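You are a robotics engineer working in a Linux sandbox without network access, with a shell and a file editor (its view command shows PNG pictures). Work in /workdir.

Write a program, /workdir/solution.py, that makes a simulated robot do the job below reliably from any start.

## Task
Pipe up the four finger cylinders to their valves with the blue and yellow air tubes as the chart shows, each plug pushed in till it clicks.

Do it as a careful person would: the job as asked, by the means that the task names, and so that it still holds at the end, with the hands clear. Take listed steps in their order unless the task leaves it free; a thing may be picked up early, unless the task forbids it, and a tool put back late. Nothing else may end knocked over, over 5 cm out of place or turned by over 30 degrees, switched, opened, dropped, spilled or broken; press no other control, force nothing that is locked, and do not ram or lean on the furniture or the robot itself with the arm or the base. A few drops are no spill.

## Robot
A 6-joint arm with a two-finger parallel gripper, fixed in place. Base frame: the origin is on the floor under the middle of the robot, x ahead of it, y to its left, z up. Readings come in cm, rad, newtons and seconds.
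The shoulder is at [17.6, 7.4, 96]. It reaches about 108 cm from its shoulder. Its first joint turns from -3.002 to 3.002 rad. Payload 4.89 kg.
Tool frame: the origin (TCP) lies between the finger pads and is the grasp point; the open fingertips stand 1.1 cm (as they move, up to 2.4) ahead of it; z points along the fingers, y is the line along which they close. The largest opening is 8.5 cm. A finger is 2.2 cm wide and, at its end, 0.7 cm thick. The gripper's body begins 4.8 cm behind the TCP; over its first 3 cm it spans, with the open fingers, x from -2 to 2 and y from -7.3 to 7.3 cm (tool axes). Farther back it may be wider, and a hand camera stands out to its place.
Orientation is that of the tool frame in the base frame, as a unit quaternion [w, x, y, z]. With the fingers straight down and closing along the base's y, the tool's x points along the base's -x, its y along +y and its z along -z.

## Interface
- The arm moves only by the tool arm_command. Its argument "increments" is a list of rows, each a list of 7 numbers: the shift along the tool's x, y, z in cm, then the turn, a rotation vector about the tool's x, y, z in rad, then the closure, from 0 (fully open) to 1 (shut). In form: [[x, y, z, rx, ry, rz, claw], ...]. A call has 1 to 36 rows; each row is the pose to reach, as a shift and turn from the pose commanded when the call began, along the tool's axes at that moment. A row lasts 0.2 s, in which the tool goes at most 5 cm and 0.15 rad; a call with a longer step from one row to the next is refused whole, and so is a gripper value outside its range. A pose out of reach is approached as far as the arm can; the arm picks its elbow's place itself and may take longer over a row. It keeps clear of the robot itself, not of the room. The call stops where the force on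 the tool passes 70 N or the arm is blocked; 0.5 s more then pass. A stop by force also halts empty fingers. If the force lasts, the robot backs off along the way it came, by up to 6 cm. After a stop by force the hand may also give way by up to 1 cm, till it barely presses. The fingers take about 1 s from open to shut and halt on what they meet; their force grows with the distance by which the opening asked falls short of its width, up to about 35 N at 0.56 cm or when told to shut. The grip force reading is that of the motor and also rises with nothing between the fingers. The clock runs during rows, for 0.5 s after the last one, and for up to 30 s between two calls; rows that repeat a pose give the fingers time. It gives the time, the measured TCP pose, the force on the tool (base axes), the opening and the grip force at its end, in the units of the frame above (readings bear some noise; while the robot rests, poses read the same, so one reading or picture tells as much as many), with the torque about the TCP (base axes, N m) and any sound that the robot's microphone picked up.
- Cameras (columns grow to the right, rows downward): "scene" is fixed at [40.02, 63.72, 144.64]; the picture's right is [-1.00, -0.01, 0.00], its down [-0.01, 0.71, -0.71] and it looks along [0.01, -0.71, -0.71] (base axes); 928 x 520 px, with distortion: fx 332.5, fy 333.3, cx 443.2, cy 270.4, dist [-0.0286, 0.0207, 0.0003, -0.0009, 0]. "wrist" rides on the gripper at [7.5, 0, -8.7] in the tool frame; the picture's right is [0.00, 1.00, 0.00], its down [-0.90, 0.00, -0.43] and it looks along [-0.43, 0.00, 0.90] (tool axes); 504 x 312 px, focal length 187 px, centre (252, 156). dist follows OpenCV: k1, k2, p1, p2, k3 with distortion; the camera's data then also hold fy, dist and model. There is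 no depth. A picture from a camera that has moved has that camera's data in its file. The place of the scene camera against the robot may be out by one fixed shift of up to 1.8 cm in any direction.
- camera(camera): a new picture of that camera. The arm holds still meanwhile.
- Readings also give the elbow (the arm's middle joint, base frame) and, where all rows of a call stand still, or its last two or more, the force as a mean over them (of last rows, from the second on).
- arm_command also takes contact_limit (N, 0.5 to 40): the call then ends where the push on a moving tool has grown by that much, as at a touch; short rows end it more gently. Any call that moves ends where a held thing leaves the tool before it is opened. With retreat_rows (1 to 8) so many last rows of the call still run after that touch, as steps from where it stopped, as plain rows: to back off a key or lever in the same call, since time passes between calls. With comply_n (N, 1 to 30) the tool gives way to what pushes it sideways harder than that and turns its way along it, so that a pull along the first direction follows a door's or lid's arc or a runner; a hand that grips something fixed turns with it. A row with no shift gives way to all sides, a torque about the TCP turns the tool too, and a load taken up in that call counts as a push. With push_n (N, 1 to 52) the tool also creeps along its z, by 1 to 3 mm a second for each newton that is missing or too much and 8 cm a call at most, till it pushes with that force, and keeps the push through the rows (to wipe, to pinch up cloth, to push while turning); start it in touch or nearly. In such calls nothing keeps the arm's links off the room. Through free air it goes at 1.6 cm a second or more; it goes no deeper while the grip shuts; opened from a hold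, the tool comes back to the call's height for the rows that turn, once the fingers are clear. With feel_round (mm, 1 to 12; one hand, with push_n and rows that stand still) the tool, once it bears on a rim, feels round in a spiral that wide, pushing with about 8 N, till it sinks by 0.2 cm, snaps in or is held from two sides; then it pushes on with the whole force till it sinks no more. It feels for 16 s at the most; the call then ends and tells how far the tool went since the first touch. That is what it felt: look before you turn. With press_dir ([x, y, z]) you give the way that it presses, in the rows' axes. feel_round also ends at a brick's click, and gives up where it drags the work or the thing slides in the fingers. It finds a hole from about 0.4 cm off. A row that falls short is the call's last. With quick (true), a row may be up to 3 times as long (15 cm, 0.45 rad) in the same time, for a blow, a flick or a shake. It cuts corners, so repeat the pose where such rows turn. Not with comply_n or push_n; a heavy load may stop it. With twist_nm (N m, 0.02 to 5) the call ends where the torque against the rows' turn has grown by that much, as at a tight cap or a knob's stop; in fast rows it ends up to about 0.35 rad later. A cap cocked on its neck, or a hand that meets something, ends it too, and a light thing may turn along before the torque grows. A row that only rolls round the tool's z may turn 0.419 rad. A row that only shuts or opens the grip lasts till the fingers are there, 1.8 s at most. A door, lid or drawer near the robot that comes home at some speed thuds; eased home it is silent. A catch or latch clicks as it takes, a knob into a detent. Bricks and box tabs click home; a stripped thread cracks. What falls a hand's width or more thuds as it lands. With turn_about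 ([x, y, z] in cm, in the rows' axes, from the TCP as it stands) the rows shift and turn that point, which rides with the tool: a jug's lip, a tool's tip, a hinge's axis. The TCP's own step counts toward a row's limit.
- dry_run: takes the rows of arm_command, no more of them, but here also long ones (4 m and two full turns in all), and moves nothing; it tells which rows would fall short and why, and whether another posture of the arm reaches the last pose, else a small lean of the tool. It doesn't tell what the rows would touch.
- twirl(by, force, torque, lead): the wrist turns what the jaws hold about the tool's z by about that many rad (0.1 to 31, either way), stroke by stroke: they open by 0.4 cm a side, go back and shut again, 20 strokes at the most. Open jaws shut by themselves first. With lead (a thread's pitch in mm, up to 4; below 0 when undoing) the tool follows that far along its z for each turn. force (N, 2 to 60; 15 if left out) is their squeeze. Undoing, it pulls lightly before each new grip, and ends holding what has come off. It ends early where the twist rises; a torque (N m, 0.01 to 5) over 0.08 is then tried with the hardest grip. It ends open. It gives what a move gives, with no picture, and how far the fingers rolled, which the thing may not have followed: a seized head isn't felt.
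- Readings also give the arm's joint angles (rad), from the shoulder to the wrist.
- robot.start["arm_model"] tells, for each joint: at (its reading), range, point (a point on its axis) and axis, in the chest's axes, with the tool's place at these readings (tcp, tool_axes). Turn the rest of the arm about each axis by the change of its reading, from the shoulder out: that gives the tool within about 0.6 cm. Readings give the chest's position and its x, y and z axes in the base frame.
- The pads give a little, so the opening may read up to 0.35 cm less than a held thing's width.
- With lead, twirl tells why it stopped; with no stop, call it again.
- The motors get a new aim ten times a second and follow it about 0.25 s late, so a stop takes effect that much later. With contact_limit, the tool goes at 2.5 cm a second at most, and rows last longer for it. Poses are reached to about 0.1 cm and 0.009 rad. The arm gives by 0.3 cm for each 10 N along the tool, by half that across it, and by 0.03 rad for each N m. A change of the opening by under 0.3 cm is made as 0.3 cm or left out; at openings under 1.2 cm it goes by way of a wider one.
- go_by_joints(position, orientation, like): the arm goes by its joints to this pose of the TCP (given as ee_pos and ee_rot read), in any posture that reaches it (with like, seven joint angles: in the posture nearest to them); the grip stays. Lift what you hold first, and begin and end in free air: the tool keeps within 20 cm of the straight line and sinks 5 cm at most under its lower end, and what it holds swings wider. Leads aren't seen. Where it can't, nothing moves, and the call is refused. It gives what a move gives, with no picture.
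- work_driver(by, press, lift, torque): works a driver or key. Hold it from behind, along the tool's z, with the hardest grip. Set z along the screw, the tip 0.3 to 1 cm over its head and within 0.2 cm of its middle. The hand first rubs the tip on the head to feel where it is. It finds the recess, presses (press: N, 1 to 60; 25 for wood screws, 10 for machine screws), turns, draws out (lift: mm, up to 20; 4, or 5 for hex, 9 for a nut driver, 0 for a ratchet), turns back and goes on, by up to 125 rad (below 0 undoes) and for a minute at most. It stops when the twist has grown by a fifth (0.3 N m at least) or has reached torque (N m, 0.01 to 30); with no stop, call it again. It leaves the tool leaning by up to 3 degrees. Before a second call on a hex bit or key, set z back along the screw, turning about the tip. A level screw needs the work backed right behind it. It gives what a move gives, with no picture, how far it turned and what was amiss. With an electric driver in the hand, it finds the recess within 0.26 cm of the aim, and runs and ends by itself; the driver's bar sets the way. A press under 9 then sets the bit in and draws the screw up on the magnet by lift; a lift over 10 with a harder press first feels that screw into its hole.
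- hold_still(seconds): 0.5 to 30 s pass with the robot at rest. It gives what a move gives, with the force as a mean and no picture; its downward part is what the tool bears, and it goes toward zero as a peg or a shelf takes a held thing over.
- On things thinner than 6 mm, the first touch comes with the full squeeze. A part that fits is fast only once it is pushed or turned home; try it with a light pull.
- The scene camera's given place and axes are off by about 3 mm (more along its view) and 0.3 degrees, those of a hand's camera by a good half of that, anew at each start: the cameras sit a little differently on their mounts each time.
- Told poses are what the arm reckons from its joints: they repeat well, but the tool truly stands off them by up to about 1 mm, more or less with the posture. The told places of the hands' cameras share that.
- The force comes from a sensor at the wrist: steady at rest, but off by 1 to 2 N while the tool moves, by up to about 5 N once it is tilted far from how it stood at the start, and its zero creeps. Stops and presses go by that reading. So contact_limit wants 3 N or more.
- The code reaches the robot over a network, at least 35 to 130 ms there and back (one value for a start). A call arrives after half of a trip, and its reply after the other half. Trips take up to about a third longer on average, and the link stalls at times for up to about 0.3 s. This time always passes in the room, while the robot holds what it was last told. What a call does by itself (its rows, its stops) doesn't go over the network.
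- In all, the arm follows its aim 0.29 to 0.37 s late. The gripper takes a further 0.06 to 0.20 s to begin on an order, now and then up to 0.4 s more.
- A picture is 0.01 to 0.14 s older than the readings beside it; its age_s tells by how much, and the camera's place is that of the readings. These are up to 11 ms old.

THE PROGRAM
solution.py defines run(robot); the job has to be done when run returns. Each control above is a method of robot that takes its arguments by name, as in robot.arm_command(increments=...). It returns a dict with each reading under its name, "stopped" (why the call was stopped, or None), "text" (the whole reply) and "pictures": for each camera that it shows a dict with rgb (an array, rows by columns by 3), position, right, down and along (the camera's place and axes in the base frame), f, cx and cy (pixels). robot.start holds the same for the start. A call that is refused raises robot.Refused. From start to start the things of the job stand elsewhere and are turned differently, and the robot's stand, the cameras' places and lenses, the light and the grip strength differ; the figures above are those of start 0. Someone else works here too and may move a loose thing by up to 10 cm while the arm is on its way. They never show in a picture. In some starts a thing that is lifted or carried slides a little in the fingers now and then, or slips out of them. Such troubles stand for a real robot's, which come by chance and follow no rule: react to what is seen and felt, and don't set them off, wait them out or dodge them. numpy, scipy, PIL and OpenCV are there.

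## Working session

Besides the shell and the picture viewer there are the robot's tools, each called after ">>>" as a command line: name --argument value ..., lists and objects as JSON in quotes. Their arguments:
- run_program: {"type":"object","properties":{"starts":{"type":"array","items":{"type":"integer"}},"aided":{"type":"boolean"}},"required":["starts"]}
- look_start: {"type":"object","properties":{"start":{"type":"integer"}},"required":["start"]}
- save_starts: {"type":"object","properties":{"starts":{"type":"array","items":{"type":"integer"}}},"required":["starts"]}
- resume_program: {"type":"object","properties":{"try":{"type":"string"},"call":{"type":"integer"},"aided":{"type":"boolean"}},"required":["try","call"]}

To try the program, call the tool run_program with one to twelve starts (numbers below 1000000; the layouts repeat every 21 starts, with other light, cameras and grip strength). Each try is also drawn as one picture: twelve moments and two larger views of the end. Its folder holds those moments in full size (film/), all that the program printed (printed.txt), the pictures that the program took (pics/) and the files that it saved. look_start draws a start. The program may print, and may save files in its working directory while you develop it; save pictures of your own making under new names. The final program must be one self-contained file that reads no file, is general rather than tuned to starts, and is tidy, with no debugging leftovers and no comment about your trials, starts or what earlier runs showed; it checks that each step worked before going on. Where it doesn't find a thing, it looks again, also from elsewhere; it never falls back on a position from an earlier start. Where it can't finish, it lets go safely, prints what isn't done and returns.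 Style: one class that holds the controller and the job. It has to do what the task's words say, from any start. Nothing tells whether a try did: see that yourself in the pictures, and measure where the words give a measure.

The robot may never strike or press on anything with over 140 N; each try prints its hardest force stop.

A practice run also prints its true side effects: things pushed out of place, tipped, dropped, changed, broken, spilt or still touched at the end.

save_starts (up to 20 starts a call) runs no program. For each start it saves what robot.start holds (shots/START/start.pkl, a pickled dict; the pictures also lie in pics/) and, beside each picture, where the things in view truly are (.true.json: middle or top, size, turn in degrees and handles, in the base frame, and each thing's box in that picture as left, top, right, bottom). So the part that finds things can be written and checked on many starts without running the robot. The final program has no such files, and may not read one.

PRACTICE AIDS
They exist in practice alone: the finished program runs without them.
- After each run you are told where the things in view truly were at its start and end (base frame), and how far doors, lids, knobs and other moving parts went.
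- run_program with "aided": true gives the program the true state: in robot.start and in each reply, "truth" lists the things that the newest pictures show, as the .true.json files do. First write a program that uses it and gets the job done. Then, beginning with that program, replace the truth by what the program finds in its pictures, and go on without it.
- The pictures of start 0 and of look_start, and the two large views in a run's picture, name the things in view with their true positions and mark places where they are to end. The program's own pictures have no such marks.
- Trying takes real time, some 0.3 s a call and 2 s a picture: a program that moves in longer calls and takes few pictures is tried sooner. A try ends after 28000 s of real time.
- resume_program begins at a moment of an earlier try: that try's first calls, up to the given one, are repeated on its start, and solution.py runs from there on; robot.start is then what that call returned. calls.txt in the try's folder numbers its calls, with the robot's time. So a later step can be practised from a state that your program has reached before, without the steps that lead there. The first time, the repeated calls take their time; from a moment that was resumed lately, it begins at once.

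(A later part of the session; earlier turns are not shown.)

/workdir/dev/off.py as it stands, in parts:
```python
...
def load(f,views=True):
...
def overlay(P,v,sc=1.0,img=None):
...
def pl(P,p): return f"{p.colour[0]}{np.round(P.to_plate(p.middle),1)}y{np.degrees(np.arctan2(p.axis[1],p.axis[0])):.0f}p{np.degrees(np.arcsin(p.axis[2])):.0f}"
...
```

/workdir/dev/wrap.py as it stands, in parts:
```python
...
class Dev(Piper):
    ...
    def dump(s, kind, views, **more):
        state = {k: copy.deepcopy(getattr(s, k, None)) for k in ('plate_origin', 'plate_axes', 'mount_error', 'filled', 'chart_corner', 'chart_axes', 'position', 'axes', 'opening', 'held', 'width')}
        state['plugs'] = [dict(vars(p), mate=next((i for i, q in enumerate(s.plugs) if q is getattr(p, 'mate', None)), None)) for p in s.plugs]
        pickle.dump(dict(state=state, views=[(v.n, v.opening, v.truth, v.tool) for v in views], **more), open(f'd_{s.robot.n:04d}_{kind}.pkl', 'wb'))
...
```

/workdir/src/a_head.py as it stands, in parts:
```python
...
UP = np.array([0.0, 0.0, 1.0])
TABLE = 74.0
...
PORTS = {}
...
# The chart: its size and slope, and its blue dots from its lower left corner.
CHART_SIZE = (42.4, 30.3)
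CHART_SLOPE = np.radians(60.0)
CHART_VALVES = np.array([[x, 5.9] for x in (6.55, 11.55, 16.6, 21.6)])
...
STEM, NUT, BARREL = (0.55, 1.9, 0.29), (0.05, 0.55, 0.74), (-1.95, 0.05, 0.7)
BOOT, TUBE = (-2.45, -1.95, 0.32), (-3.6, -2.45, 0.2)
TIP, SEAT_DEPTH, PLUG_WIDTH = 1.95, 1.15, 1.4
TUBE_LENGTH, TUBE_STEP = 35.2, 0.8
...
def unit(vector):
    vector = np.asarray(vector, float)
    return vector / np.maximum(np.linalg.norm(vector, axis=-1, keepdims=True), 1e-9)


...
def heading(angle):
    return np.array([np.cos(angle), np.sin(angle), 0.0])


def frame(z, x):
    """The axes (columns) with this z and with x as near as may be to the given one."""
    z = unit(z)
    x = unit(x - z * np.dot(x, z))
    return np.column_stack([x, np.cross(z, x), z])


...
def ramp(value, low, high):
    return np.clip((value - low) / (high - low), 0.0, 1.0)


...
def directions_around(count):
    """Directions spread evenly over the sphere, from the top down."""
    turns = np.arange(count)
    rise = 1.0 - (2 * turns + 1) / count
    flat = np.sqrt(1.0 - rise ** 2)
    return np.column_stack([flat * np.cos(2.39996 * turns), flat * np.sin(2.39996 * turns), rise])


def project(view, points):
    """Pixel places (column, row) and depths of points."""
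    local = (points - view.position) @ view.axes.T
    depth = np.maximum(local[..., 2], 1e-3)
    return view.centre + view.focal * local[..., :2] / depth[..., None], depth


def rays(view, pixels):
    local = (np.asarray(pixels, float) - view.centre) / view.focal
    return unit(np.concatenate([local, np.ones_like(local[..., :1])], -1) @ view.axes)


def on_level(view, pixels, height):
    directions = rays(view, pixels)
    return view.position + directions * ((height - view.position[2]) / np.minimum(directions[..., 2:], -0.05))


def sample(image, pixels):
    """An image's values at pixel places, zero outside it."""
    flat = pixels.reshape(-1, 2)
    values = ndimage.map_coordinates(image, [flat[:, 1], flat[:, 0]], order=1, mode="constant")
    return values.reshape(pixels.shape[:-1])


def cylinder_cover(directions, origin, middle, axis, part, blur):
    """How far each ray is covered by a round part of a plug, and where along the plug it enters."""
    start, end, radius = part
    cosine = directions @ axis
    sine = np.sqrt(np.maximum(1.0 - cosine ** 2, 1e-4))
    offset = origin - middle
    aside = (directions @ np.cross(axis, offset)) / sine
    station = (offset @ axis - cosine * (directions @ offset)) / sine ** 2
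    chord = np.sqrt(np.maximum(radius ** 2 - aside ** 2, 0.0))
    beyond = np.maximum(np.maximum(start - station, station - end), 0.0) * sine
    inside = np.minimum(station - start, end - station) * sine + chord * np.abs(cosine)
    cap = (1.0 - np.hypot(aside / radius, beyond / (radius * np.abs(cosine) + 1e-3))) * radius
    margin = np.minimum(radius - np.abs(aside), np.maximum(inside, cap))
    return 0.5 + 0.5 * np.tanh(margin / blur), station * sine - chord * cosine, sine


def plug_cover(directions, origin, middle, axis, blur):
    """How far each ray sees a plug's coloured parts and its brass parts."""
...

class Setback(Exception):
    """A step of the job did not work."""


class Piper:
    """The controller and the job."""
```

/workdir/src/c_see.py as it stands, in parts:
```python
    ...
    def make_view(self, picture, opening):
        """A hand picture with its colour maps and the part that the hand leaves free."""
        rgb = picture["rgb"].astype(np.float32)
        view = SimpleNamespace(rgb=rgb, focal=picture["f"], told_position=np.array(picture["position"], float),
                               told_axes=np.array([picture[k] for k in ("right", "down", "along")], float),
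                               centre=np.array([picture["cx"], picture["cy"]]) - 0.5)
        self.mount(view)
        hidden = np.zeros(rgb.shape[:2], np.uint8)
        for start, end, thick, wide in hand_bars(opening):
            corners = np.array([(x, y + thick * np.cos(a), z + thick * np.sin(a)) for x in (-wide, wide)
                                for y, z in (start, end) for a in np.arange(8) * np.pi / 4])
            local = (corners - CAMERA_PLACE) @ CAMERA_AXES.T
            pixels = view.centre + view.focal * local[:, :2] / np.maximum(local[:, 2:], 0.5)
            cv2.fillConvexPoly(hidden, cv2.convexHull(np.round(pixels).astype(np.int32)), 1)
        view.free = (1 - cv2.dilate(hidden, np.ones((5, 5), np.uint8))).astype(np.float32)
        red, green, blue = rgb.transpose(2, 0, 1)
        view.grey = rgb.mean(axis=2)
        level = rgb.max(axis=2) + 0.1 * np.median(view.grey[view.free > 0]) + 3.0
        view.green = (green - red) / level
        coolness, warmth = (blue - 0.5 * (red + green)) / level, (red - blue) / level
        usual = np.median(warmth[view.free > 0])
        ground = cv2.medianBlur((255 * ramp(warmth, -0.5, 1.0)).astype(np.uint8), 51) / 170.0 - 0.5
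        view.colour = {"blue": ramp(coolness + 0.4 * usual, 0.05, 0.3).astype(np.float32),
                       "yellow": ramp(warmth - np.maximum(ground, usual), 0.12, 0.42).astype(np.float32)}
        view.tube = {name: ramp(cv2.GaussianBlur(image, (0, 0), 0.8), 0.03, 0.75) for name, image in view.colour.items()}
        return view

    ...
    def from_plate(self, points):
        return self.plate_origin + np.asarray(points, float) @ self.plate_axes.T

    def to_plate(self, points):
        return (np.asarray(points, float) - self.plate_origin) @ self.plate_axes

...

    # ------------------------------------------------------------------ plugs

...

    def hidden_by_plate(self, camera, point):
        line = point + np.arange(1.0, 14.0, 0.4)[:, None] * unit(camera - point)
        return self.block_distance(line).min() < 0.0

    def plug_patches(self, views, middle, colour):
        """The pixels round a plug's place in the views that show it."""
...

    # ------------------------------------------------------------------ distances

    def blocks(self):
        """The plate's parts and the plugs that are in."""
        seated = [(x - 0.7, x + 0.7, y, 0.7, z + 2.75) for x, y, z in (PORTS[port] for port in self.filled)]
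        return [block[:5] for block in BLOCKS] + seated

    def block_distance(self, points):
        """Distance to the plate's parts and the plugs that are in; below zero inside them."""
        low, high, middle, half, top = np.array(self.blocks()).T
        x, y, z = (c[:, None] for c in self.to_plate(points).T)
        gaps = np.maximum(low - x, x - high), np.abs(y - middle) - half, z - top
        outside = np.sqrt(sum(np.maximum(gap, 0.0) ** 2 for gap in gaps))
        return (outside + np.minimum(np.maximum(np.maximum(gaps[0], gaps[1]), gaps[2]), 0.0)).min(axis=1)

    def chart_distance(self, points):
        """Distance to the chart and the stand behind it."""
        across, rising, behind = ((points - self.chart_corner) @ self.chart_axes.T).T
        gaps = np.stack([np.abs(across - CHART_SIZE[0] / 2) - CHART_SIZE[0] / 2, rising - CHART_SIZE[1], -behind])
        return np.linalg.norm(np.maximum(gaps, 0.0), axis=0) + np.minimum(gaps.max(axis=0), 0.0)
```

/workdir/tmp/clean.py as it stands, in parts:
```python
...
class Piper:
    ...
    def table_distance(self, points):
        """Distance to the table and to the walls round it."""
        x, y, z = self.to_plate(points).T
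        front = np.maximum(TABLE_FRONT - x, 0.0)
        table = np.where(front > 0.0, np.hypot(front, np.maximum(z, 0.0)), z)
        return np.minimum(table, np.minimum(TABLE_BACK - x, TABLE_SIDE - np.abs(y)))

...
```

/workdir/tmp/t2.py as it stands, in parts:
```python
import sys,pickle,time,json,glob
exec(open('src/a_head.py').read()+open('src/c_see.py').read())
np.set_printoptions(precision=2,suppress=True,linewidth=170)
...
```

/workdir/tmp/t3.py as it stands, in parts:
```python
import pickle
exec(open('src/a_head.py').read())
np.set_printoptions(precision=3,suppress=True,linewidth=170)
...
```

View /workdir/tmp/a.png

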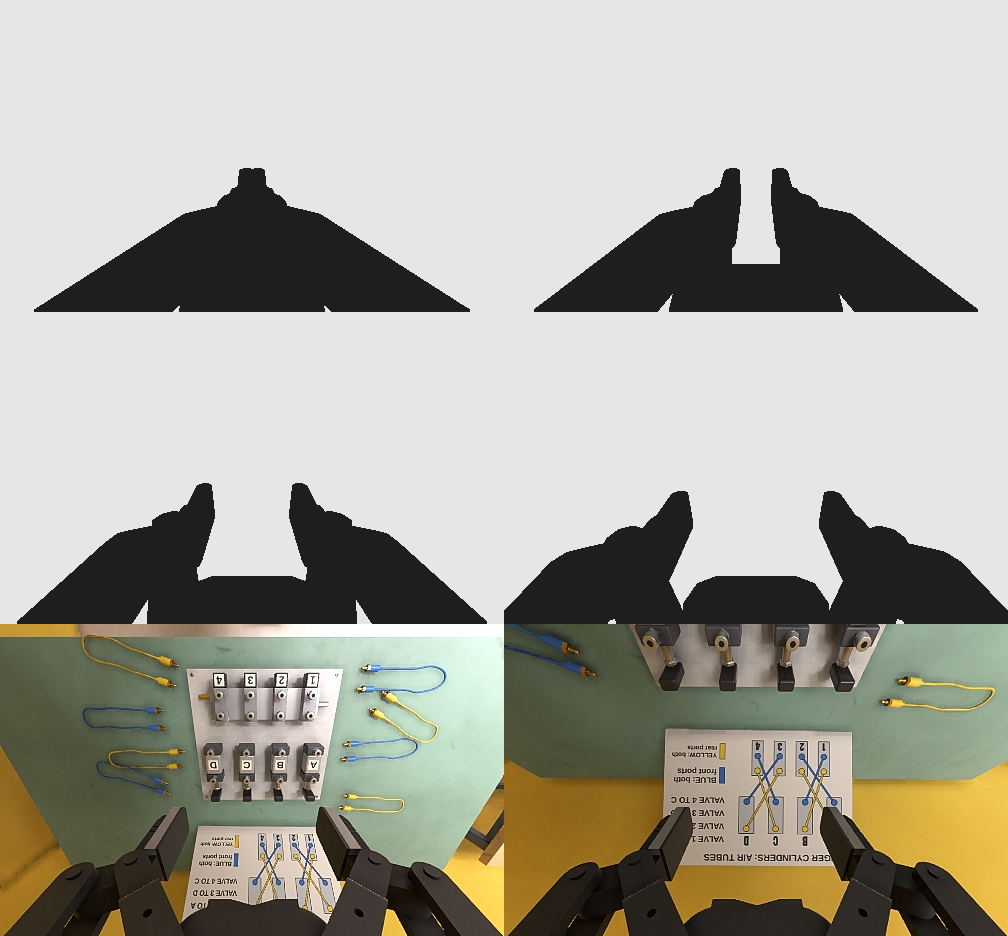

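```bash
cd /workdir; cp -r src src_v1; python3 - <<'E'
s=open('src/a_head.py').read()
a=s.index('def cylinder_cover'); b=s.index('class Setback')
s=s[:a]+'''def plug_cover(patch, shifts, axes, blur):
    """How far each ray of a patch sees a plug's coloured and its brass parts, for several poses of it."""
    cosine = axes @ patch.directions.T
    sine = np.sqrt(np.maximum(1.0 - cosine ** 2, 1e-4))
    aside = np.abs(axes @ patch.moments.T - np.cross(axes, shifts) @ patch.directions.T) / sine
    station = (axes @ patch.feet.T - (axes * shifts).sum(axis=1, keepdims=True)
               + cosine * (shifts @ patch.directions.T)) / sine ** 2
    covers = []
    for start, end, radius in (BARREL, BOOT, TUBE, STEM, NUT):
        chord = np.sqrt(np.maximum(radius ** 2 - aside ** 2, 0.0))
        inside = np.minimum(station - start, end - station) * sine
        cap = radius - np.sqrt(aside ** 2 + (np.minimum(inside, 0.0) / (np.abs(cosine) + 2e-3)) ** 2)
        margin = np.minimum(radius - aside, np.maximum(inside + chord * np.abs(cosine), cap))
        covers.append(0.5 + 0.5 * np.tanh(margin / blur))
    plastic, brass = np.max(covers[:3], axis=0), np.max(covers[3:], axis=0)
    in_front = 0.5 + 0.5 * np.tanh(((station - NUT[0]) * sine - chord * cosine) / blur)
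    share = brass * (1.0 - plastic * (1.0 - in_front))
    return np.minimum(plastic + brass, 1.0) - share, share


'''+s[b:]
s=s.replace('''    """The controller and the job."""

''','''    """The controller and the job."""
''')
open('src/a_head.py','w').write(s)

s=open('src/c_see.py').read()
s=s.replace('''        view.tube = {name: ramp(cv2.GaussianBlur(image, (0, 0), 0.8), 0.03, 0.75) for name, image in view.colour.items()}
''','''        view.warm = ramp(warmth - usual, 0.12, 0.42).astype(np.float32)
''')
a=s.index('    # ------------------------------------------------------------------ plugs'); b=s.index('    # ------------------------------------------------------------------ distances')
s=s[:a]+'''    # ------------------------------------------------------------------ plugs and tubes

    def situate(self, view):
        """Add how far each pixel's ray runs free, and how each pixel votes for a tube or a barrel."""
        pixels = np.stack(np.indices(view.free.shape)[::-1], -1)
        directions = rays(view, pixels)
        start, local = self.to_plate(view.position), directions @ self.plate_axes + 1e-9
        normal = self.chart_axes[2]
        run = (self.chart_corner - view.position) @ normal / (directions @ normal + 1e-9)
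        spots = (view.position + run[..., None] * directions - self.chart_corner) @ self.chart_axes[:2].T
        on_chart = (run > 0.0) & (spots > 0.0).all(axis=-1) & (spots < CHART_SIZE).all(axis=-1)
        view.range = np.where(on_chart, run, 500.0).astype(np.float32)
        for low, high, middle, half, top in self.blocks():
            bounds = np.array([(low, middle - half, 0.0), (high, middle + half, top)])
            corners = np.clip(project(view, self.from_plate(list(product(*bounds.T))))[0], 0, 2000).astype(int)
            box = slice(corners[:, 1].min(), corners[:, 1].max() + 2), slice(corners[:, 0].min(), corners[:, 0].max() + 2)
            runs = (bounds - start)[:, None, None] / local[box]
            enters, leaves = runs.min(axis=0).max(axis=-1), runs.max(axis=0).min(axis=-1)
            view.range[box] = np.where((0.0 < enters) & (enters < leaves), np.minimum(enters, view.range[box]), view.range[box])
        view.range = cv2.erode(view.range * view.free, np.ones((2, 2), np.uint8))
        broad = cv2.morphologyEx(view.warm, cv2.MORPH_OPEN, cv2.getStructuringElement(cv2.MORPH_ELLIPSE, (21, 21)))
        printed = on_chart & (spots[..., 0] < CHART_DRAWING)
        doubtful = {"blue": printed, "yellow": printed | (cv2.dilate(broad, np.ones((9, 9), np.uint8)) > 0.3)}
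        thin = {name: ramp(cv2.GaussianBlur(image, (0, 0), 0.8), 0.05, 0.55) for name, image in view.colour.items()}
        view.votes, view.sure = {}, {}
        for name, other in permutations(thin):
            view.sure[name] = np.where(doubtful[name], 0.0, view.colour[name]).astype(np.float32) * view.free
            view.votes[name] = thin[name] * ~doubtful[name] - 1.5 * (1.0 - thin[name]) * (1.0 - thin[other])
        view.votes["yellow"] *= 1.0 - broad
        return view

    @staticmethod
    def sees(view, points):
        """The pixel places of points, and whether nothing fixed hides them."""
        pixels = project(view, points)[0]
        return pixels, sample(view.range, pixels) > np.linalg.norm(points - view.position, axis=-1) - 0.4

    @staticmethod
    def barrel_spots(view, colour):
        """Pixel places where a colour is as broad as a plug's barrel."""
        pixels = np.stack(np.indices(view.free.shape)[::-1], -1)[::4, ::4]
        depth = project(view, on_level(view, pixels, TABLE + 2.0))[1]
        radius = cv2.resize(np.clip(0.62 * view.focal / depth, 1.5, 9.0), view.free.shape[::-1])
        sizes = np.array([1.5, 2.2, 3.2, 4.5, 6.3, 9.0])
        response = np.zeros(view.free.shape)
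        for k, size in enumerate(sizes):
            grid = np.arange(-10, 11)
            disc = ramp(size - np.hypot(*np.meshgrid(grid, grid)), -0.5, 0.5)
            weight = np.interp(radius, sizes, np.arange(len(sizes)) == k)
            response += weight * cv2.filter2D(view.sure[colour], -1, disc / disc.sum())
        response = cv2.GaussianBlur(response, (0, 0), 1.2)
        peaks = (response == ndimage.maximum_filter(response, 5)) & (response > 0.5)
        return np.argwhere(peaks)[:, ::-1]

    def barrel_support(self, views, colour, points):
        """How well barrel-sized discs round these points are filled with a colour in the views that see them."""
        ring = np.array([radius * heading(a) for radius in (0.2, 0.5) for a in np.arange(8) * np.pi / 4])
        filled, counted = [], []
        for view in views:
            pixels, visible = self.sees(view, points[:, None] + ring @ view.axes)
            filled.append(sample(view.colour[colour], pixels).mean(axis=1))
            counted.append(visible.all(axis=1))
        filled, counted = np.array(filled), np.array(counted)
        return (filled * counted).sum(axis=0) / (counted.sum(axis=0) + 0.4)

    def plug_patch(self, views, middle, axis):
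        """The rays of the views that pass close by a plug, from its middle, with the colours that they show."""
        parts = []
        for index, view in enumerate(views):
            pixel, visible = self.sees(view, middle[None] - 0.7 * axis)
            if visible[0]:
                distance = np.linalg.norm(middle - view.position)
                spine = project(view, middle + np.outer((-3.6, 2.0), axis))[0]
                near = cv2.line(np.zeros(view.free.shape, np.uint8), *np.clip(spine, -999, 999).astype(int), 1,
                                int(3.0 * view.focal / project(view, middle)[1].clip(6.0)))
                rows, columns = np.nonzero(near & (view.range > distance - 1.5))
                if len(rows) > 2500:
                    rows, columns = (values[(rows + columns) % 2 == 0] for values in (rows, columns))
                directions = rays(view, np.column_stack([columns, rows]))
                feet = view.position - middle - (directions @ (view.position - middle))[:, None] * directions
                parts.append(dict(directions=directions, feet=feet, moments=np.cross(feet, directions),
                                  blur=np.full(len(rows), 1.1 * project(view, middle)[1] / view.focal),
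                                  blue=view.colour["blue"][rows, columns], warm=view.colour["yellow"][rows, columns],
                                  view=np.full(len(rows), index)))
        if not parts:
            return None
        patch = SimpleNamespace(**{key: np.concatenate([part[key] for part in parts]) for key in parts[0]})
        near = sum(plug_cover(patch, np.zeros((1, 3)), axis[None], 0.45))[0] > 0.08
        return SimpleNamespace(**{key: values[near].astype(np.float32) for key, values in vars(patch).items()})

    @staticmethod
    def plug_misfit(patch, colour, shifts, axes):
        """What a plug at each of these poses leaves unexplained in a patch, and how much of it it covers."""
        plastic, brass = plug_cover(patch, shifts.astype(np.float32), axes.astype(np.float32), patch.blur)
        if colour == "blue":
            return np.stack([patch.blue - plastic, 0.7 * (patch.warm - 0.8 * brass)], 1), plastic + brass
        return ((patch.warm - plastic - 0.8 * brass) * (1.0 - 0.8 * patch.blue))[:, None], plastic + brass

    def fit_plug(self, views, colour, middle, axis, steadiness=(0.1, 0.1)):
        """Refine a plug's pose against the views; steadiness holds its place and its direction."""
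        steps = np.vstack([np.zeros(5), 0.01 * np.eye(5)])
        for _ in range(2):
            patch = self.plug_patch(views, middle, axis)
            if patch is None or len(patch.view) < 20:
                return None
            sideways = frame(axis, np.roll(axis, 1) + (0.3, -0.5, 0.1))[:, :2].T

            def misfit(values):
                errors = self.plug_misfit(patch, colour, values[:, :3], unit(axis + values[:, 3:] @ sideways))[0]
                return np.hstack([errors.reshape(len(values), -1), values * np.repeat(steadiness, (3, 2))])

            def slopes(values):
                errors = misfit(values + steps)
                return (errors[1:] - errors[0]).T / 0.01

            values = least_squares(lambda values: misfit(values[None])[0], np.zeros(5), slopes,
                                   x_scale=(1, 1, 1, 0.5, 0.5), max_nfev=12, ftol=1e-3, xtol=1e-3).x
            middle, axis = middle + values[:3], unit(axis + values[3:] @ sideways)
        errors, cover = self.plug_misfit(patch, colour, values[None, :3], axis[None])
        left, whole = (np.bincount(patch.view.astype(int), squares, len(views))
                       for squares in ((errors[0] ** 2).sum(axis=0), cover[0] ** 2))
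        fits = 1.0 - (left + 1.0) / (whole + 1.0)
        return SimpleNamespace(colour=colour, port=None, middle=middle, axis=axis, seen=np.count_nonzero(whole > 8.0),
                               fit=fits @ (whole > 8.0) / max(np.count_nonzero(whole > 8.0), 1), last_fit=fits[-1])

    def guess_axes(self, views, colour, barrel):
        """Likely directions of a plug with its barrel here: colour on the parts, none beside them."""
        axes = directions_around(300)
        score = np.zeros(len(axes))
        for view in views:
            aside = unit(np.cross(axes, barrel - view.position))

            def read(name, along, across):
                return sample(view.sure[name], project(view, barrel + along * axes + across * aside)[0])
            if self.sees(view, barrel[None])[1][0]:
                for along in (-0.6, 0.0, 0.6):
                    score += sum(read(colour, along, s * 0.45) - read(colour, along, s * 1.0) for s in (-1, 1)) / 3
                for along in (-1.6, -2.3, -3.0):
                    score += read(colour, along, 0.0) - sum(read(colour, along, s) for s in (-0.6, 0.6)) / 2
                score += read("yellow", 1.3, 0.0) + read("yellow", 2.1, 0.0) - read(colour, 3.6, 0.0) - read(colour, 4.2, 0.0)
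        first = axes[score.argmax()]
        return [first, axes[np.where(axes @ first < 0.5, score, -np.inf).argmax()]]

    def find_plugs(self, views, colour):
        """The loose plugs of a colour that two views or more show."""
        sights = [(view.position, rays(view, self.barrel_spots(view, colour))) for view in views]
        places = [np.zeros((0, 3))]
        for (one, first), (two, second) in combinations(sights, 2):
            normals = np.cross(first[:, None], second)
            sines = np.linalg.norm(normals, axis=-1)
            i, j = np.nonzero((sines > 0.1) & (np.abs(normals @ (two - one)) < 0.7 * sines))
            runs = (np.cross(two - one, second[j]) * normals[i, j]).sum(axis=1) / sines[i, j] ** 2
            places.append(one + runs[:, None] * first[i])
        places = np.vstack(places)
        places = places[self.may_hold_plug(places)]
        support = self.barrel_support(views, colour, places)
        plugs, tried = [], []
        for k in np.argsort(-support)[:np.count_nonzero(support > 0.55)]:
            barrel = places[k]
            if (any(np.linalg.norm(barrel - place) < 0.7 for place in tried)
                    or any(self.overlap(plug, barrel) for plug in plugs if plug.fit > 0.7)):
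                continue
            tried.append(barrel)
            for axis in self.guess_axes(views, colour, barrel):
                plug = self.fit_plug(views, colour, barrel + 0.85 * axis, axis)
                if plug and plug.seen > 1 and plug.fit > 0.45 and self.may_hold_plug(plug.middle[None])[0]:
                    plugs.append(plug)
        kept = []
        for plug in sorted(plugs, key=lambda plug: -plug.fit):
            if not any(self.overlap(other, plug.middle - 0.85 * plug.axis) for other in kept):
                kept.append(plug)
        return kept

    @staticmethod
    def overlap(plug, point):
        along = np.clip((point - plug.middle) @ plug.axis, -1.7, 1.5)
        return np.linalg.norm(point - plug.middle - along * plug.axis) < 1.0

    def may_hold_plug(self, points):
        """Whether a loose plug's middle can be at these points: in free air, off the chart and the filled ports."""
        over_ports = self.from_plate([PORTS[port] + up * UP for port in self.filled for up in (2.0, 3.2, 4.4)] + [-9.0 * UP])
        return ((self.block_distance(points) > 0.25) & (self.chart_distance(points) > 0.5)
                & (self.table_distance(points) > 0.2) & (np.abs(points[:, 2] - TABLE - 7.0) < 14.0)
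                & (cdist(points, over_ports).min(axis=1) > 1.3))

    def tube_evidence(self, views, colour, points):
        """How well the views agree that a tube passes these points, from -1 through 0 for unseen to 1."""
        votes = np.zeros(len(points))
        for view in views:
            pixels, visible = self.sees(view, points)
            votes += visible * sample(view.votes[colour], pixels)
        return np.tanh(votes / 2.5)

    def trace(self, views, plug):
        """Follow the tube from a plug's back for its length; give the likeliest ways there are at each step."""
        fan = np.array([(0.0, 0.0)] + [bend * heading(2 * np.pi * (k + bend) / count)[:2]
                                       for bend, count in ((0.13, 6), (0.3, 8), (0.55, 10)) for k in range(count)])
        steps = [SimpleNamespace(points=(plug.middle - TIP * plug.axis)[None], directions=-plug.axis[None],
                                 costs=np.zeros(1), parents=[0], evidence=np.ones(1))]
        for _ in range(round(TUBE_LENGTH / TUBE_STEP)):
            last = steps[-1]
            one = unit(np.cross(last.directions, self.random.normal(size=3)))
            turned = unit(last.directions[:, None] + fan @ np.stack([one, np.cross(last.directions, one)], 1)).reshape(-1, 3)
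            parents = np.repeat(np.arange(len(one)), len(fan))
            ahead = last.points[parents] + TUBE_STEP * turned
            evidence = self.tube_evidence(views, plug.colour, ahead)
            costs = last.costs[parents] + 1.0 - evidence + np.tile(1.2 * (fan ** 2).sum(axis=1), len(one))
            costs += 3.0 * np.maximum(0.05 - self.table_distance(ahead), 0.0)
            order = np.argsort(costs)[:1200]
            cells = np.round(np.column_stack([ahead[order] / 0.3, turned[order] / 0.5])).astype(int)
            kept = order[np.sort(np.unique(cells @ 37 ** np.arange(6), return_index=True)[1])][:100]
            inside = -np.minimum(self.block_distance(ahead[kept]), self.chart_distance(ahead[kept]))
            steps.append(SimpleNamespace(points=ahead[kept], directions=turned[kept], parents=parents[kept],
                                         costs=costs[kept] + 3.0 * np.maximum(inside, 0.0), evidence=evidence[kept]))
        return steps

    @staticmethod
    def retrace(steps, index):
        """The points of the way that ends at this one of the last step, each with its evidence."""
        path = []
        for step in reversed(steps):
            path.append((*step.points[index], step.evidence[index]))
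            index = step.parents[index]
        return np.array(path[::-1])

    def join(self, one, two):
        """The best tube of full length that two traces make where they meet: its cost and its points."""
        best = np.inf, None
        for k, (first, second) in enumerate(zip(one, reversed(two))):
            costs = (first.costs[:, None] + second.costs + 2.5 * cdist(first.points, second.points)
                     + 5.0 * (1.0 + first.directions @ second.directions.T))
            if costs.min() < best[0]:
                best = costs.min(), k, *np.unravel_index(costs.argmin(), costs.shape)
        cost, k, i, j = best
        return cost, np.vstack([self.retrace(one[:k + 1], i), self.retrace(two[:len(two) - k], j)[-2::-1]])

'''+s[b:]
s=s.replace('''    def chart_distance(self''','''    def hidden_by_plate(self, camera, point):
        line = point + np.arange(1.0, 14.0, 0.4)[:, None] * unit(camera - point)
        return self.block_distance(line).min() < 0.0

    def chart_distance(self''')
open('src/c_see.py','w').write(s)
s=open('src/a_head.py').read()
s=s.replace("CHART_SIZE = (42.4, 30.3)\n","CHART_SIZE, CHART_DRAWING = (42.4, 30.3), 32.0\n")
open('src/a_head.py','w').write(s)
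E
cat > dev/evalplugs.py <<'E'
import sys; sys.path.insert(0,'/workdir/dev')
from off import *
from multiprocessing import Pool
def truths(P,V):
    T={};pairs=set()
    for v in V:
        for i,t in enumerate(v.truth):
            if t['name'].endswith('tube plug'):
                c=np.array(t['centre']); k=next((k for k in T if T[k][0]==t['name'].split()[0] and np.linalg.norm(T[k][1]-c)<0.5),None)
                if k is None: k=len(T); T[k]=(t['name'].split()[0],c,t.get('tilt',0))
                t['k']=k
                if i>1 and v.truth[i-1]['name']==t['name'] and v.truth[i-2]['name'].endswith('air tube'): pairs.add(frozenset((k,v.truth[i-1]['k'])))
    return T,pairs
def one(f):
    P,V,D=load(f); t0=time.process_time()
    for v in V: P.situate(v)
    t1=time.process_time()
    T,_=truths(P,V); out=[]
    for col in ('blue','yellow'):
        for p in P.find_plugs(V,col):
            d=min([(np.linalg.norm(c-p.middle),k) for k,(cc,c,_) in T.items() if cc==col]+[(99,-1)])
            out.append((f,col,d[0],p.fit,p.seen,P.barrel_support(V,col,(p.middle-0.85*p.axis)[None])[0],pl(P,p),d[1]))
    miss=[(f,c,P.to_plate(m)) for k,(c,m,tilt) in T.items() if not any(o[7]==k and o[2]<0.7 for o in out) and P.may_hold_plug(m[None])[0] and P.to_plate(m)[1]*D['side']>-10]
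    return out,miss,t1-t0,time.process_time()-t1
if __name__=='__main__':
    F=sorted(glob.glob(sys.argv[1]))[::int(sys.argv[2])]
    R=Pool(2).map(one,F); pickle.dump(R,open('/workdir/tmp/ev.pkl','wb'))
    O=[o for r in R for o in r[0]]
    print('time',np.mean([r[2] for r in R]),np.mean([r[3] for r in R]))
    for name,S in (('TP',[o for o in O if o[2]<0.7]),('FP',[o for o in O if o[2]>=0.7])):
        print(name,len(S))
        for j,n in ((2,'err'),(3,'fit'),(4,'seen'),(5,'support')): print('  ',n,np.percentile([o[j] for o in S],[0,1,5,25,50,75,95,100]))
    for r in R:
        for m in r[1]: print('miss',m)
E
export OMP_NUM_THREADS=1 OPENBLAS_NUM_THREADS=1; time python3 dev/evalplugs.py 'runs/010_*/*stock*' 1
```

```text
time 0.22687375057425802 2.809435027237623
TP 677
   err [0.01 0.02 0.04 0.09 0.14 0.21 0.41 0.68]
   fit [0.49 0.61 0.72 0.82 0.85 0.86 0.88 0.9 ]
   seen [2. 2. 2. 3. 5. 6. 6. 6.]
   support [0.19 0.28 0.36 0.71 0.9  0.92 0.94 0.94]
FP 1397
   err [ 0.71  1.32  4.67 11.24 31.34 47.21 54.56 68.29]
   fit [0.45 0.45 0.47 0.55 0.73 0.82 0.89 0.91]
   seen [2. 2. 2. 3. 4. 5. 6. 6.]
   support [0.   0.   0.16 0.53 0.7  0.83 0.91 0.94]
miss ('runs/010_start14/d_0232_stock.pkl', 'blue', array([-2.84, 23.05,  0.83]))
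miss ('runs/010_start14/d_0256_stock.pkl', 'blue', array([-2.84, 23.05,  0.83]))
miss ('runs/010_start14/d_0282_stock.pkl', 'blue', array([-2.84, 23.05,  0.83]))
miss ('runs/010_start14/d_0292_stock.pkl', 'blue', array([-2.84, 23.05,  0.83]))
miss ('runs/010_start14/d_0302_stock.pkl', 'blue', array([-2.84, 23.05,  0.83]))
miss ('runs/010_start3/d_0209_stock.pkl', 'yellow', array([-9.21, 27.32,  0.66]))
miss ('runs/010_start7/d_0208_stock.pkl', 'yellow', array([-8.25, 21.98,  0.87]))
real	2m43.898s
user	5m17.195s
sys	0m2.921s
```

```bash
cd /workdir; python3 - <<'E'
import pickle,numpy as np,re
R=pickle.load(open('tmp/ev.pkl','rb'))
O=[o for r in R for o in r[0]]
def pos(o): return np.array([float(x) for x in re.search(r'\[(.*?)\]',o[6]).group(1).split()])
def pitch(o): return float(o[6].split('p')[-1])
FP=[o for o in O if o[2]>=0.7]
flat=[o for o in FP if abs(pos(o)[2]-0.65)<0.35 and abs(pitch(o))<15]
rest=[o for o in FP if not(abs(pos(o)[2]-0.65)<0.35 and abs(pitch(o))<15)]
print(len(flat),len(rest))
for S in (flat,rest):
    for j in (3,4,5): print(np.percentile([o[j] for o in S],[0,1,5,25,50,75,95,99,100]).round(2))
for o in sorted(rest,key=lambda o:-o[3])[:45]: print(o[0][9:-10],o[6],round(o[3],2),o[4],round(o[5],2))
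print('low TP')
for o in sorted([o for o in O if o[2]<0.7],key=lambda o:o[3])[:20]: print(o[0][9:-10],o[6],round(o[2],2),round(o[3],2),o[4],round(o[5],2))
for o in sorted([o for o in O if o[2]<0.7],key=lambda o:o[5])[:10]: print(o[0][9:-10],o[6],round(o[2],2),round(o[3],2),o[4],round(o[5],2))
E
```

```text
345 1052
[0.47 0.49 0.66 0.82 0.85 0.88 0.9  0.91 0.91]
[2. 2. 2. 2. 3. 5. 6. 6. 6.]
[0.   0.   0.46 0.83 0.88 0.9  0.93 0.94 0.94]
[0.45 0.45 0.47 0.52 0.67 0.76 0.85 0.89 0.91]
[2. 2. 2. 3. 4. 5. 6. 6. 6.]
[0.   0.   0.14 0.49 0.62 0.81 0.87 0.91 0.94]
start9/d_0025 y[-19.5 -25.9   1. ]y92p-1 0.91 2 0.83
start14/d_0244 y[-17.3 -23.2   1.1]y-43p-57 0.91 2 0.83
start11/d_0264 y[ -0.8 -28.8   0.3]y86p-7 0.9 2 0.83
start7/d_0135 y[ -3.  -27.4   1.5]y-43p-51 0.9 2 0.71
start9/d_0069 y[-19.6 -26.    1. ]y90p2 0.9 2 0.83
start9/d_0195 y[-19.5 -25.5   1.2]y91p-1 0.9 2 0.83
start7/d_0135 y[  1.2 -28.    1.4]y86p0 0.9 2 0.83
start9/d_0228 y[-19.6 -25.7   1.1]y91p-1 0.9 2 0.83
start9/d_0091 y[ -0.  -25.7   1.4]y-27p-48 0.89 2 0.83
start7/d_0135 b[ -9.  -21.3   1.4]y85p-4 0.89 2 0.58
start2/d_0256 y[-18.2 -21.6   0.3]y71p-5 0.89 2 0.83
start9/d_0250 y[-15.5 -25.5   1. ]y-117p-76 0.89 2 0.71
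start14/d_0244 y[-13.6 -25.    1.2]y-31p-53 0.89 2 0.83
start9/d_0069 y[-15.5 -26.2   1. ]y95p-5 0.89 2 0.83
start2/d_0244 y[-17.9 -21.1   0.3]y-44p-71 0.89 2 0.71
start3/d_0061 y[-18.5 -24.4   0.3]y92p-3 0.89 2 0.83
start2/d_0192 y[-18.  -21.2   0.2]y72p-13 0.89 2 0.83
start11/d_0236 y[-13.8 -28.5   0.3]y96p-7 0.89 2 0.83
start7/d_0069 y[ -2.7 -28.1   1.3]y86p-1 0.89 3 0.88
start11/d_0166 y[-13.9 -28.6   0.3]y97p-9 0.88 2 0.83
start9/d_0091 y[  3.3 -26.9   1.8]y-14p-41 0.88 2 0.83
start11/d_0248 y[-13.8 -28.4   0.3]y96p-9 0.88 2 0.83
start11/d_0059 y[-13.8 -29.9   0.3]y-84p8 0.88 2 0.83
start3/d_0121 y[ -1.3 -26.3   1. ]y82p-7 0.88 2 0.83
start7/d_0208 y[-20.  -25.5   0.3]y91p1 0.88 2 0.83
start14/d_0152 y[ 9.7 18.2  1.4]y54p-40 0.88 4 0.91
start14/d_0292 y[-17.5 -23.2   1.3]y60p-2 0.88 2 0.83
start7/d_0208 y[ -2.7 -28.5   1.1]y84p-5 0.88 2 0.71
start14/d_0140 y[ 9.7 18.2  1.4]y54p-39 0.88 6 0.93
start7/d_0025 y[ -2.7 -28.4   1.1]y84p-5 0.87 2 0.83
start11/d_0203 y[-13.8 -30.    0.3]y-84p8 0.87 2 0.83
start9/d_0288 y[ -0.1 -26.7   1.1]y58p-11 0.87 2 0.83
start7/d_0208 y[  1.5 -28.7   1.1]y83p-4 0.87 2 0.83
start7/d_0025 y[ -8.5 -22.1   0.4]y103p37 0.87 2 0.71
start7/d_0059 y[ -2.6 -28.5   1. ]y84p-5 0.87 2 0.83
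start7/d_0173 y[ -2.7 -28.3   1.1]y84p-5 0.87 2 0.83
start11/d_0130 y[-13.8 -29.9   0.3]y-85p5 0.87 2 0.83
start7/d_0173 y[  1.5 -28.7   1. ]y83p-3 0.87 2 0.83
start9/d_0262 y[ -0.1 -26.5   1.1]y65p-4 0.86 3 0.83
start14/d_0128 y[ 9.7 18.2  1.4]y53p-39 0.86 4 0.91
start2/d_0192 y[-14.4 -23.1   1.1]y-106p-13 0.86 3 0.84
start7/d_0161 y[ -4.8 -25.2   5.1]y-110p23 0.86 2 0.59
start11/d_0264 y[  3.4 -29.4   0.3]y86p-5 0.86 3 0.71
start14/d_0268 y[ -0.6 -27.    1.2]y104p1 0.86 2 0.83
start11/d_0130 y[16.9 20.   0.9]y37p-19 0.86 6 0.94
low TP
start14/d_0244 b[-2.8 22.6  1.1]y132p-16 0.49 0.49 6 0.73
start14/d_0268 b[-3.  22.8  0.9]y132p-17 0.31 0.54 6 0.71
start11/d_0278 b[  7.1 -23.6   0.8]y87p-33 0.36 0.56 3 0.7
start3/d_0061 b[-0.6 27.8  0.7]y-92p-4 0.12 0.58 6 0.92
start11/d_0248 b[ -4.5 -22.2   0.8]y79p-6 0.2 0.59 3 0.71
start3/d_0025 b[-0.6 27.7  0.7]y-91p-4 0.12 0.59 6 0.92
start3/d_0121 b[-0.6 27.8  0.7]y-92p-4 0.1 0.6 6 0.9
start9/d_0262 b[ -9.9 -23.2   0.4]y89p-9 0.39 0.61 3 0.51
start11/d_0203 b[ -4.7 -22.4   1.2]y-9p-60 0.58 0.61 3 0.78
start3/d_0088 b[-0.6 27.8  0.7]y-91p-4 0.12 0.61 6 0.9
start3/d_0061 b[ 0.6 26.6  0.7]y-104p-5 0.13 0.64 5 0.91
start3/d_0088 b[ 0.6 26.6  0.7]y-104p-6 0.12 0.65 5 0.91
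start3/d_0025 b[ 0.6 26.6  0.7]y-103p-7 0.16 0.65 5 0.92
start3/d_0170 b[ -9.7 -25.6   0.4]y73p-8 0.41 0.65 3 0.68
start3/d_0121 b[ 0.6 26.6  0.7]y-104p-6 0.14 0.66 5 0.91
start2/d_0302 b[ -3.9 -26.6   0.4]y88p-0 0.18 0.67 3 0.36
start9/d_0250 b[ 12.6 -26.3   0.5]y50p-8 0.51 0.68 3 0.87
start9/d_0262 b[ -6.4 -22.8   0.7]y87p-2 0.13 0.68 3 0.42
start11/d_0236 b[ -8.4 -22.5   0.3]y81p-4 0.65 0.69 3 0.48
start11/d_0094 b[ -4.4 -22.5   0.6]y82p-2 0.15 0.69 3 0.52
start14/d_0292 b[  8.9 -29.4   0.6]y100p4 0.31 0.83 2 0.19
start2/d_0359 b[ -8.1 -26.4   0.6]y88p1 0.09 0.86 3 0.21
start2/d_0025 b[ -8.1 -26.6   0.5]y87p2 0.22 0.86 3 0.23
start2/d_0061 b[ -8.1 -26.6   0.5]y88p2 0.24 0.84 2 0.25
start3/d_0121 b[ -9.6 -25.1   0.7]y74p2 0.17 0.88 2 0.25
start11/d_0302 b[  7.3 -23.3   0.7]y102p6 0.1 0.85 4 0.27
start3/d_0157 b[ -9.6 -25.1   0.7]y75p2 0.16 0.88 2 0.28
start14/d_0090 b[ 13.  -28.5   0.7]y101p4 0.09 0.85 3 0.28
start14/d_0090 b[  8.9 -29.5   0.5]y101p3 0.34 0.85 2 0.29
start14/d_0232 b[ 12.9 -28.3   0.8]y101p4 0.26 0.86 3 0.3
```

```bash
cd /workdir; cat > tmp/l.py <<'E'
import pickle,numpy as np,re,sys
R=pickle.load(open('tmp/ev.pkl','rb'))
side={}
O=[o for r in R for o in r[0]]
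for o in O:
    if o[0] not in side: side[o[0]]=pickle.load(open(o[0],'rb'))['side']
def pos(o): return np.array([float(x) for x in re.search(r'\[(.*?)\]',o[6]).group(1).split()])
def pitch(o): return float(o[6].split('p')[-1])
O=[o for o in O if pos(o)[1]*side[o[0]]>-16]
FP=[o for o in O if o[2]>=0.7]
rest=[o for o in FP if not(pos(o)[2]<1.6 and o[1]=='yellow' and o[3]>0.75)]
print(len(FP),len(rest))
for j in (3,4,5): print(np.percentile([o[j] for o in rest],[0,1,5,25,50,75,95,99,100]).round(2))
for o in sorted(rest,key=lambda o:-o[3])[:50]: print(o[0][9:-10],o[6],round(o[3],2),o[4],round(o[5],2))
E
python3 tmp/l.py
```

```text
741 613
[0.45 0.45 0.46 0.5  0.55 0.65 0.73 0.77 0.81]
[2. 2. 2. 4. 5. 6. 6. 6. 6.]
[0.   0.   0.11 0.4  0.55 0.62 0.75 0.84 0.93]
start9/d_0240 y[-14.3 -12.2   8.6]y88p4 0.81 2 0.83
start14/d_0164 y[ 9.7 18.3  1.7]y54p-26 0.81 4 0.91
start9/d_0069 y[-14.9 -14.7   7.2]y83p9 0.8 2 0.83
start14/d_0152 y[-22.2  68.4   6.4]y2p3 0.79 2 0.59
start11/d_0441 y[-11.5 -13.5   3. ]y159p78 0.78 2 0.76
start14/d_0128 y[-22.4  65.2   8. ]y174p5 0.78 2 0.59
start2/d_0621 y[-11.3 -13.6   3. ]y126p75 0.77 2 0.63
start2/d_0061 y[-17.8  67.3   7. ]y-143p6 0.77 2 0.62
start3/d_0170 y[-13.4 -12.5   7.7]y-112p-28 0.77 2 0.82
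start3/d_0235 b[  7.7 -14.3   9.3]y86p13 0.76 3 0.38
start14/d_0232 y[-22.3  66.    7.6]y-150p20 0.76 2 0.57
start2/d_0095 y[-16.4  67.1   7.2]y29p-2 0.75 2 0.66
start14/d_0025 y[-21.   65.8   7.6]y5p-7 0.75 2 0.57
start9/d_0300 y[1.  5.5 6.3]y-46p-68 0.75 3 0.71
start2/d_0396 y[-16.7  67.4   7.1]y33p-5 0.75 2 0.62
start7/d_0082 y[ 4.2 21.7  1.8]y114p66 0.75 5 0.15
start9/d_0300 y[ 3.6 24.9  0.8]y-112p60 0.74 6 0.19
start7/d_0173 y[ 4.3 21.3  0.9]y-134p74 0.74 5 0.14
start9/d_0160 y[ 0.7 25.4  0.6]y-82p52 0.74 6 0.11
start2/d_0575 y[ 14.6 -28.6   0.6]y112p62 0.74 3 0.24
start9/d_0240 y[ 3.4 25.4  1.9]y115p54 0.74 5 0.13
start9/d_0240 y[ 0.6 25.4  0.9]y-84p61 0.74 6 0.12
start7/d_0121 y[ 4.4 21.3  0.7]y-102p53 0.74 6 0.09
start9/d_0125 y[ 0.7 25.5  0.6]y-82p57 0.74 6 0.11
start7/d_0096 y[ 4.2 21.4  0.9]y-115p60 0.74 5 0.08
start14/d_0090 y[-22.5  65.2   8. ]y-173p-0 0.73 2 0.59
start7/d_0082 y[ 0.2 22.   1.7]y95p62 0.73 5 0.13
start14/d_0058 y[-22.6  65.8   7.7]y-177p8 0.73 2 0.58
start9/d_0025 y[ 0.7 25.5  0.7]y-83p57 0.73 6 0.1
start2/d_0542 y[ 14.7 -28.4   0.4]y105p60 0.73 3 0.25
start2/d_0430 y[ 14.8 -28.5   0.3]y112p63 0.73 3 0.27
start9/d_0081 y[ 3.7 25.   0.4]y-113p65 0.73 6 0.18
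start14/d_0058 y[-0.4 24.4  0.5]y-106p51 0.73 6 0.13
start7/d_0025 y[ 4.3 21.4  0.8]y-121p68 0.73 6 0.09
start2/d_0611 y[ 14.6 -28.4   0.6]y127p68 0.73 3 0.31
start3/d_0235 y[-11.4  20.1   1.1]y-69p83 0.73 5 0.26
start2/d_0463 y[ 14.6 -28.4   0.6]y117p65 0.73 3 0.28
start14/d_0164 y[-14.1  -8.8  11.3]y118p57 0.73 2 0.75
start2/d_0326 y[ 0.2 22.9  0.5]y-117p76 0.73 6 0.24
start9/d_0274 y[ 0.7 25.4  0.9]y-78p67 0.72 5 0.14
start9/d_0195 y[ 0.7 25.4  0.6]y-87p60 0.72 6 0.13
start2/d_0430 y[  6.5 -38.8   0.9]y77p23 0.72 6 0.5
start2/d_0463 y[ 11.  -28.4   1. ]y116p69 0.72 3 0.36
start9/d_0091 y[10.8 24.6  0.7]y-74p6 0.72 4 0.71
start7/d_0241 y[ 4.3 21.3  0.8]y-128p65 0.72 6 0.1
start7/d_0270 y[ 4.2 21.5  1.2]y146p72 0.72 5 0.2
start7/d_0059 y[ 4.2 21.4  1.3]y144p72 0.72 5 0.22
start14/d_0198 y[-21.   66.9   7.1]y0p-6 0.72 2 0.58
start2/d_0575 y[ 11.  -28.5   1.1]y127p72 0.72 3 0.31
start2/d_0507 y[ 14.4 -28.4   1.3]y155p69 0.72 3 0.37
```

```bash
cd /workdir; cat >> dev/off.py <<'E'
def crops(P,V,point,half=5.0,size=260,marks=True):
    ims=[]
    for v in V:
        px,d=project(v,np.array(point,float)); sc=size/(2*half*v.focal/d)
        big=overlay(P,v,sc) if marks else cv2.resize(np.ascontiguousarray(v.rgb[:,:,::-1]).astype(np.uint8),None,fx=sc,fy=sc,interpolation=cv2.INTER_CUBIC)
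        ims.append(cv2.warpAffine(big,np.array([[1,0,size/2-px[0]*sc],[0,1,size/2-px[1]*sc]]),(size,size)))
    return ims
E
python3 - <<'E'
import sys; sys.path.insert(0,'dev')
from off import *
P,V,D=load('runs/010_start14/d_0232_stock.pkl')
a=crops(P,V,P.from_plate([-2.8,23,0.8]),6,220,False)
P,V,D=load('runs/010_start3/d_0061_stock.pkl')
a+=crops(P,V,P.from_plate([0,27,0.8]),6,220,False)
P,V,D=load('runs/010_start3/d_0209_stock.pkl')
a+=crops(P,V,P.from_plate([-9.2,27.3,0.8]),6,220,False)
grid(a,6)
E
```

```text
(no output)
```

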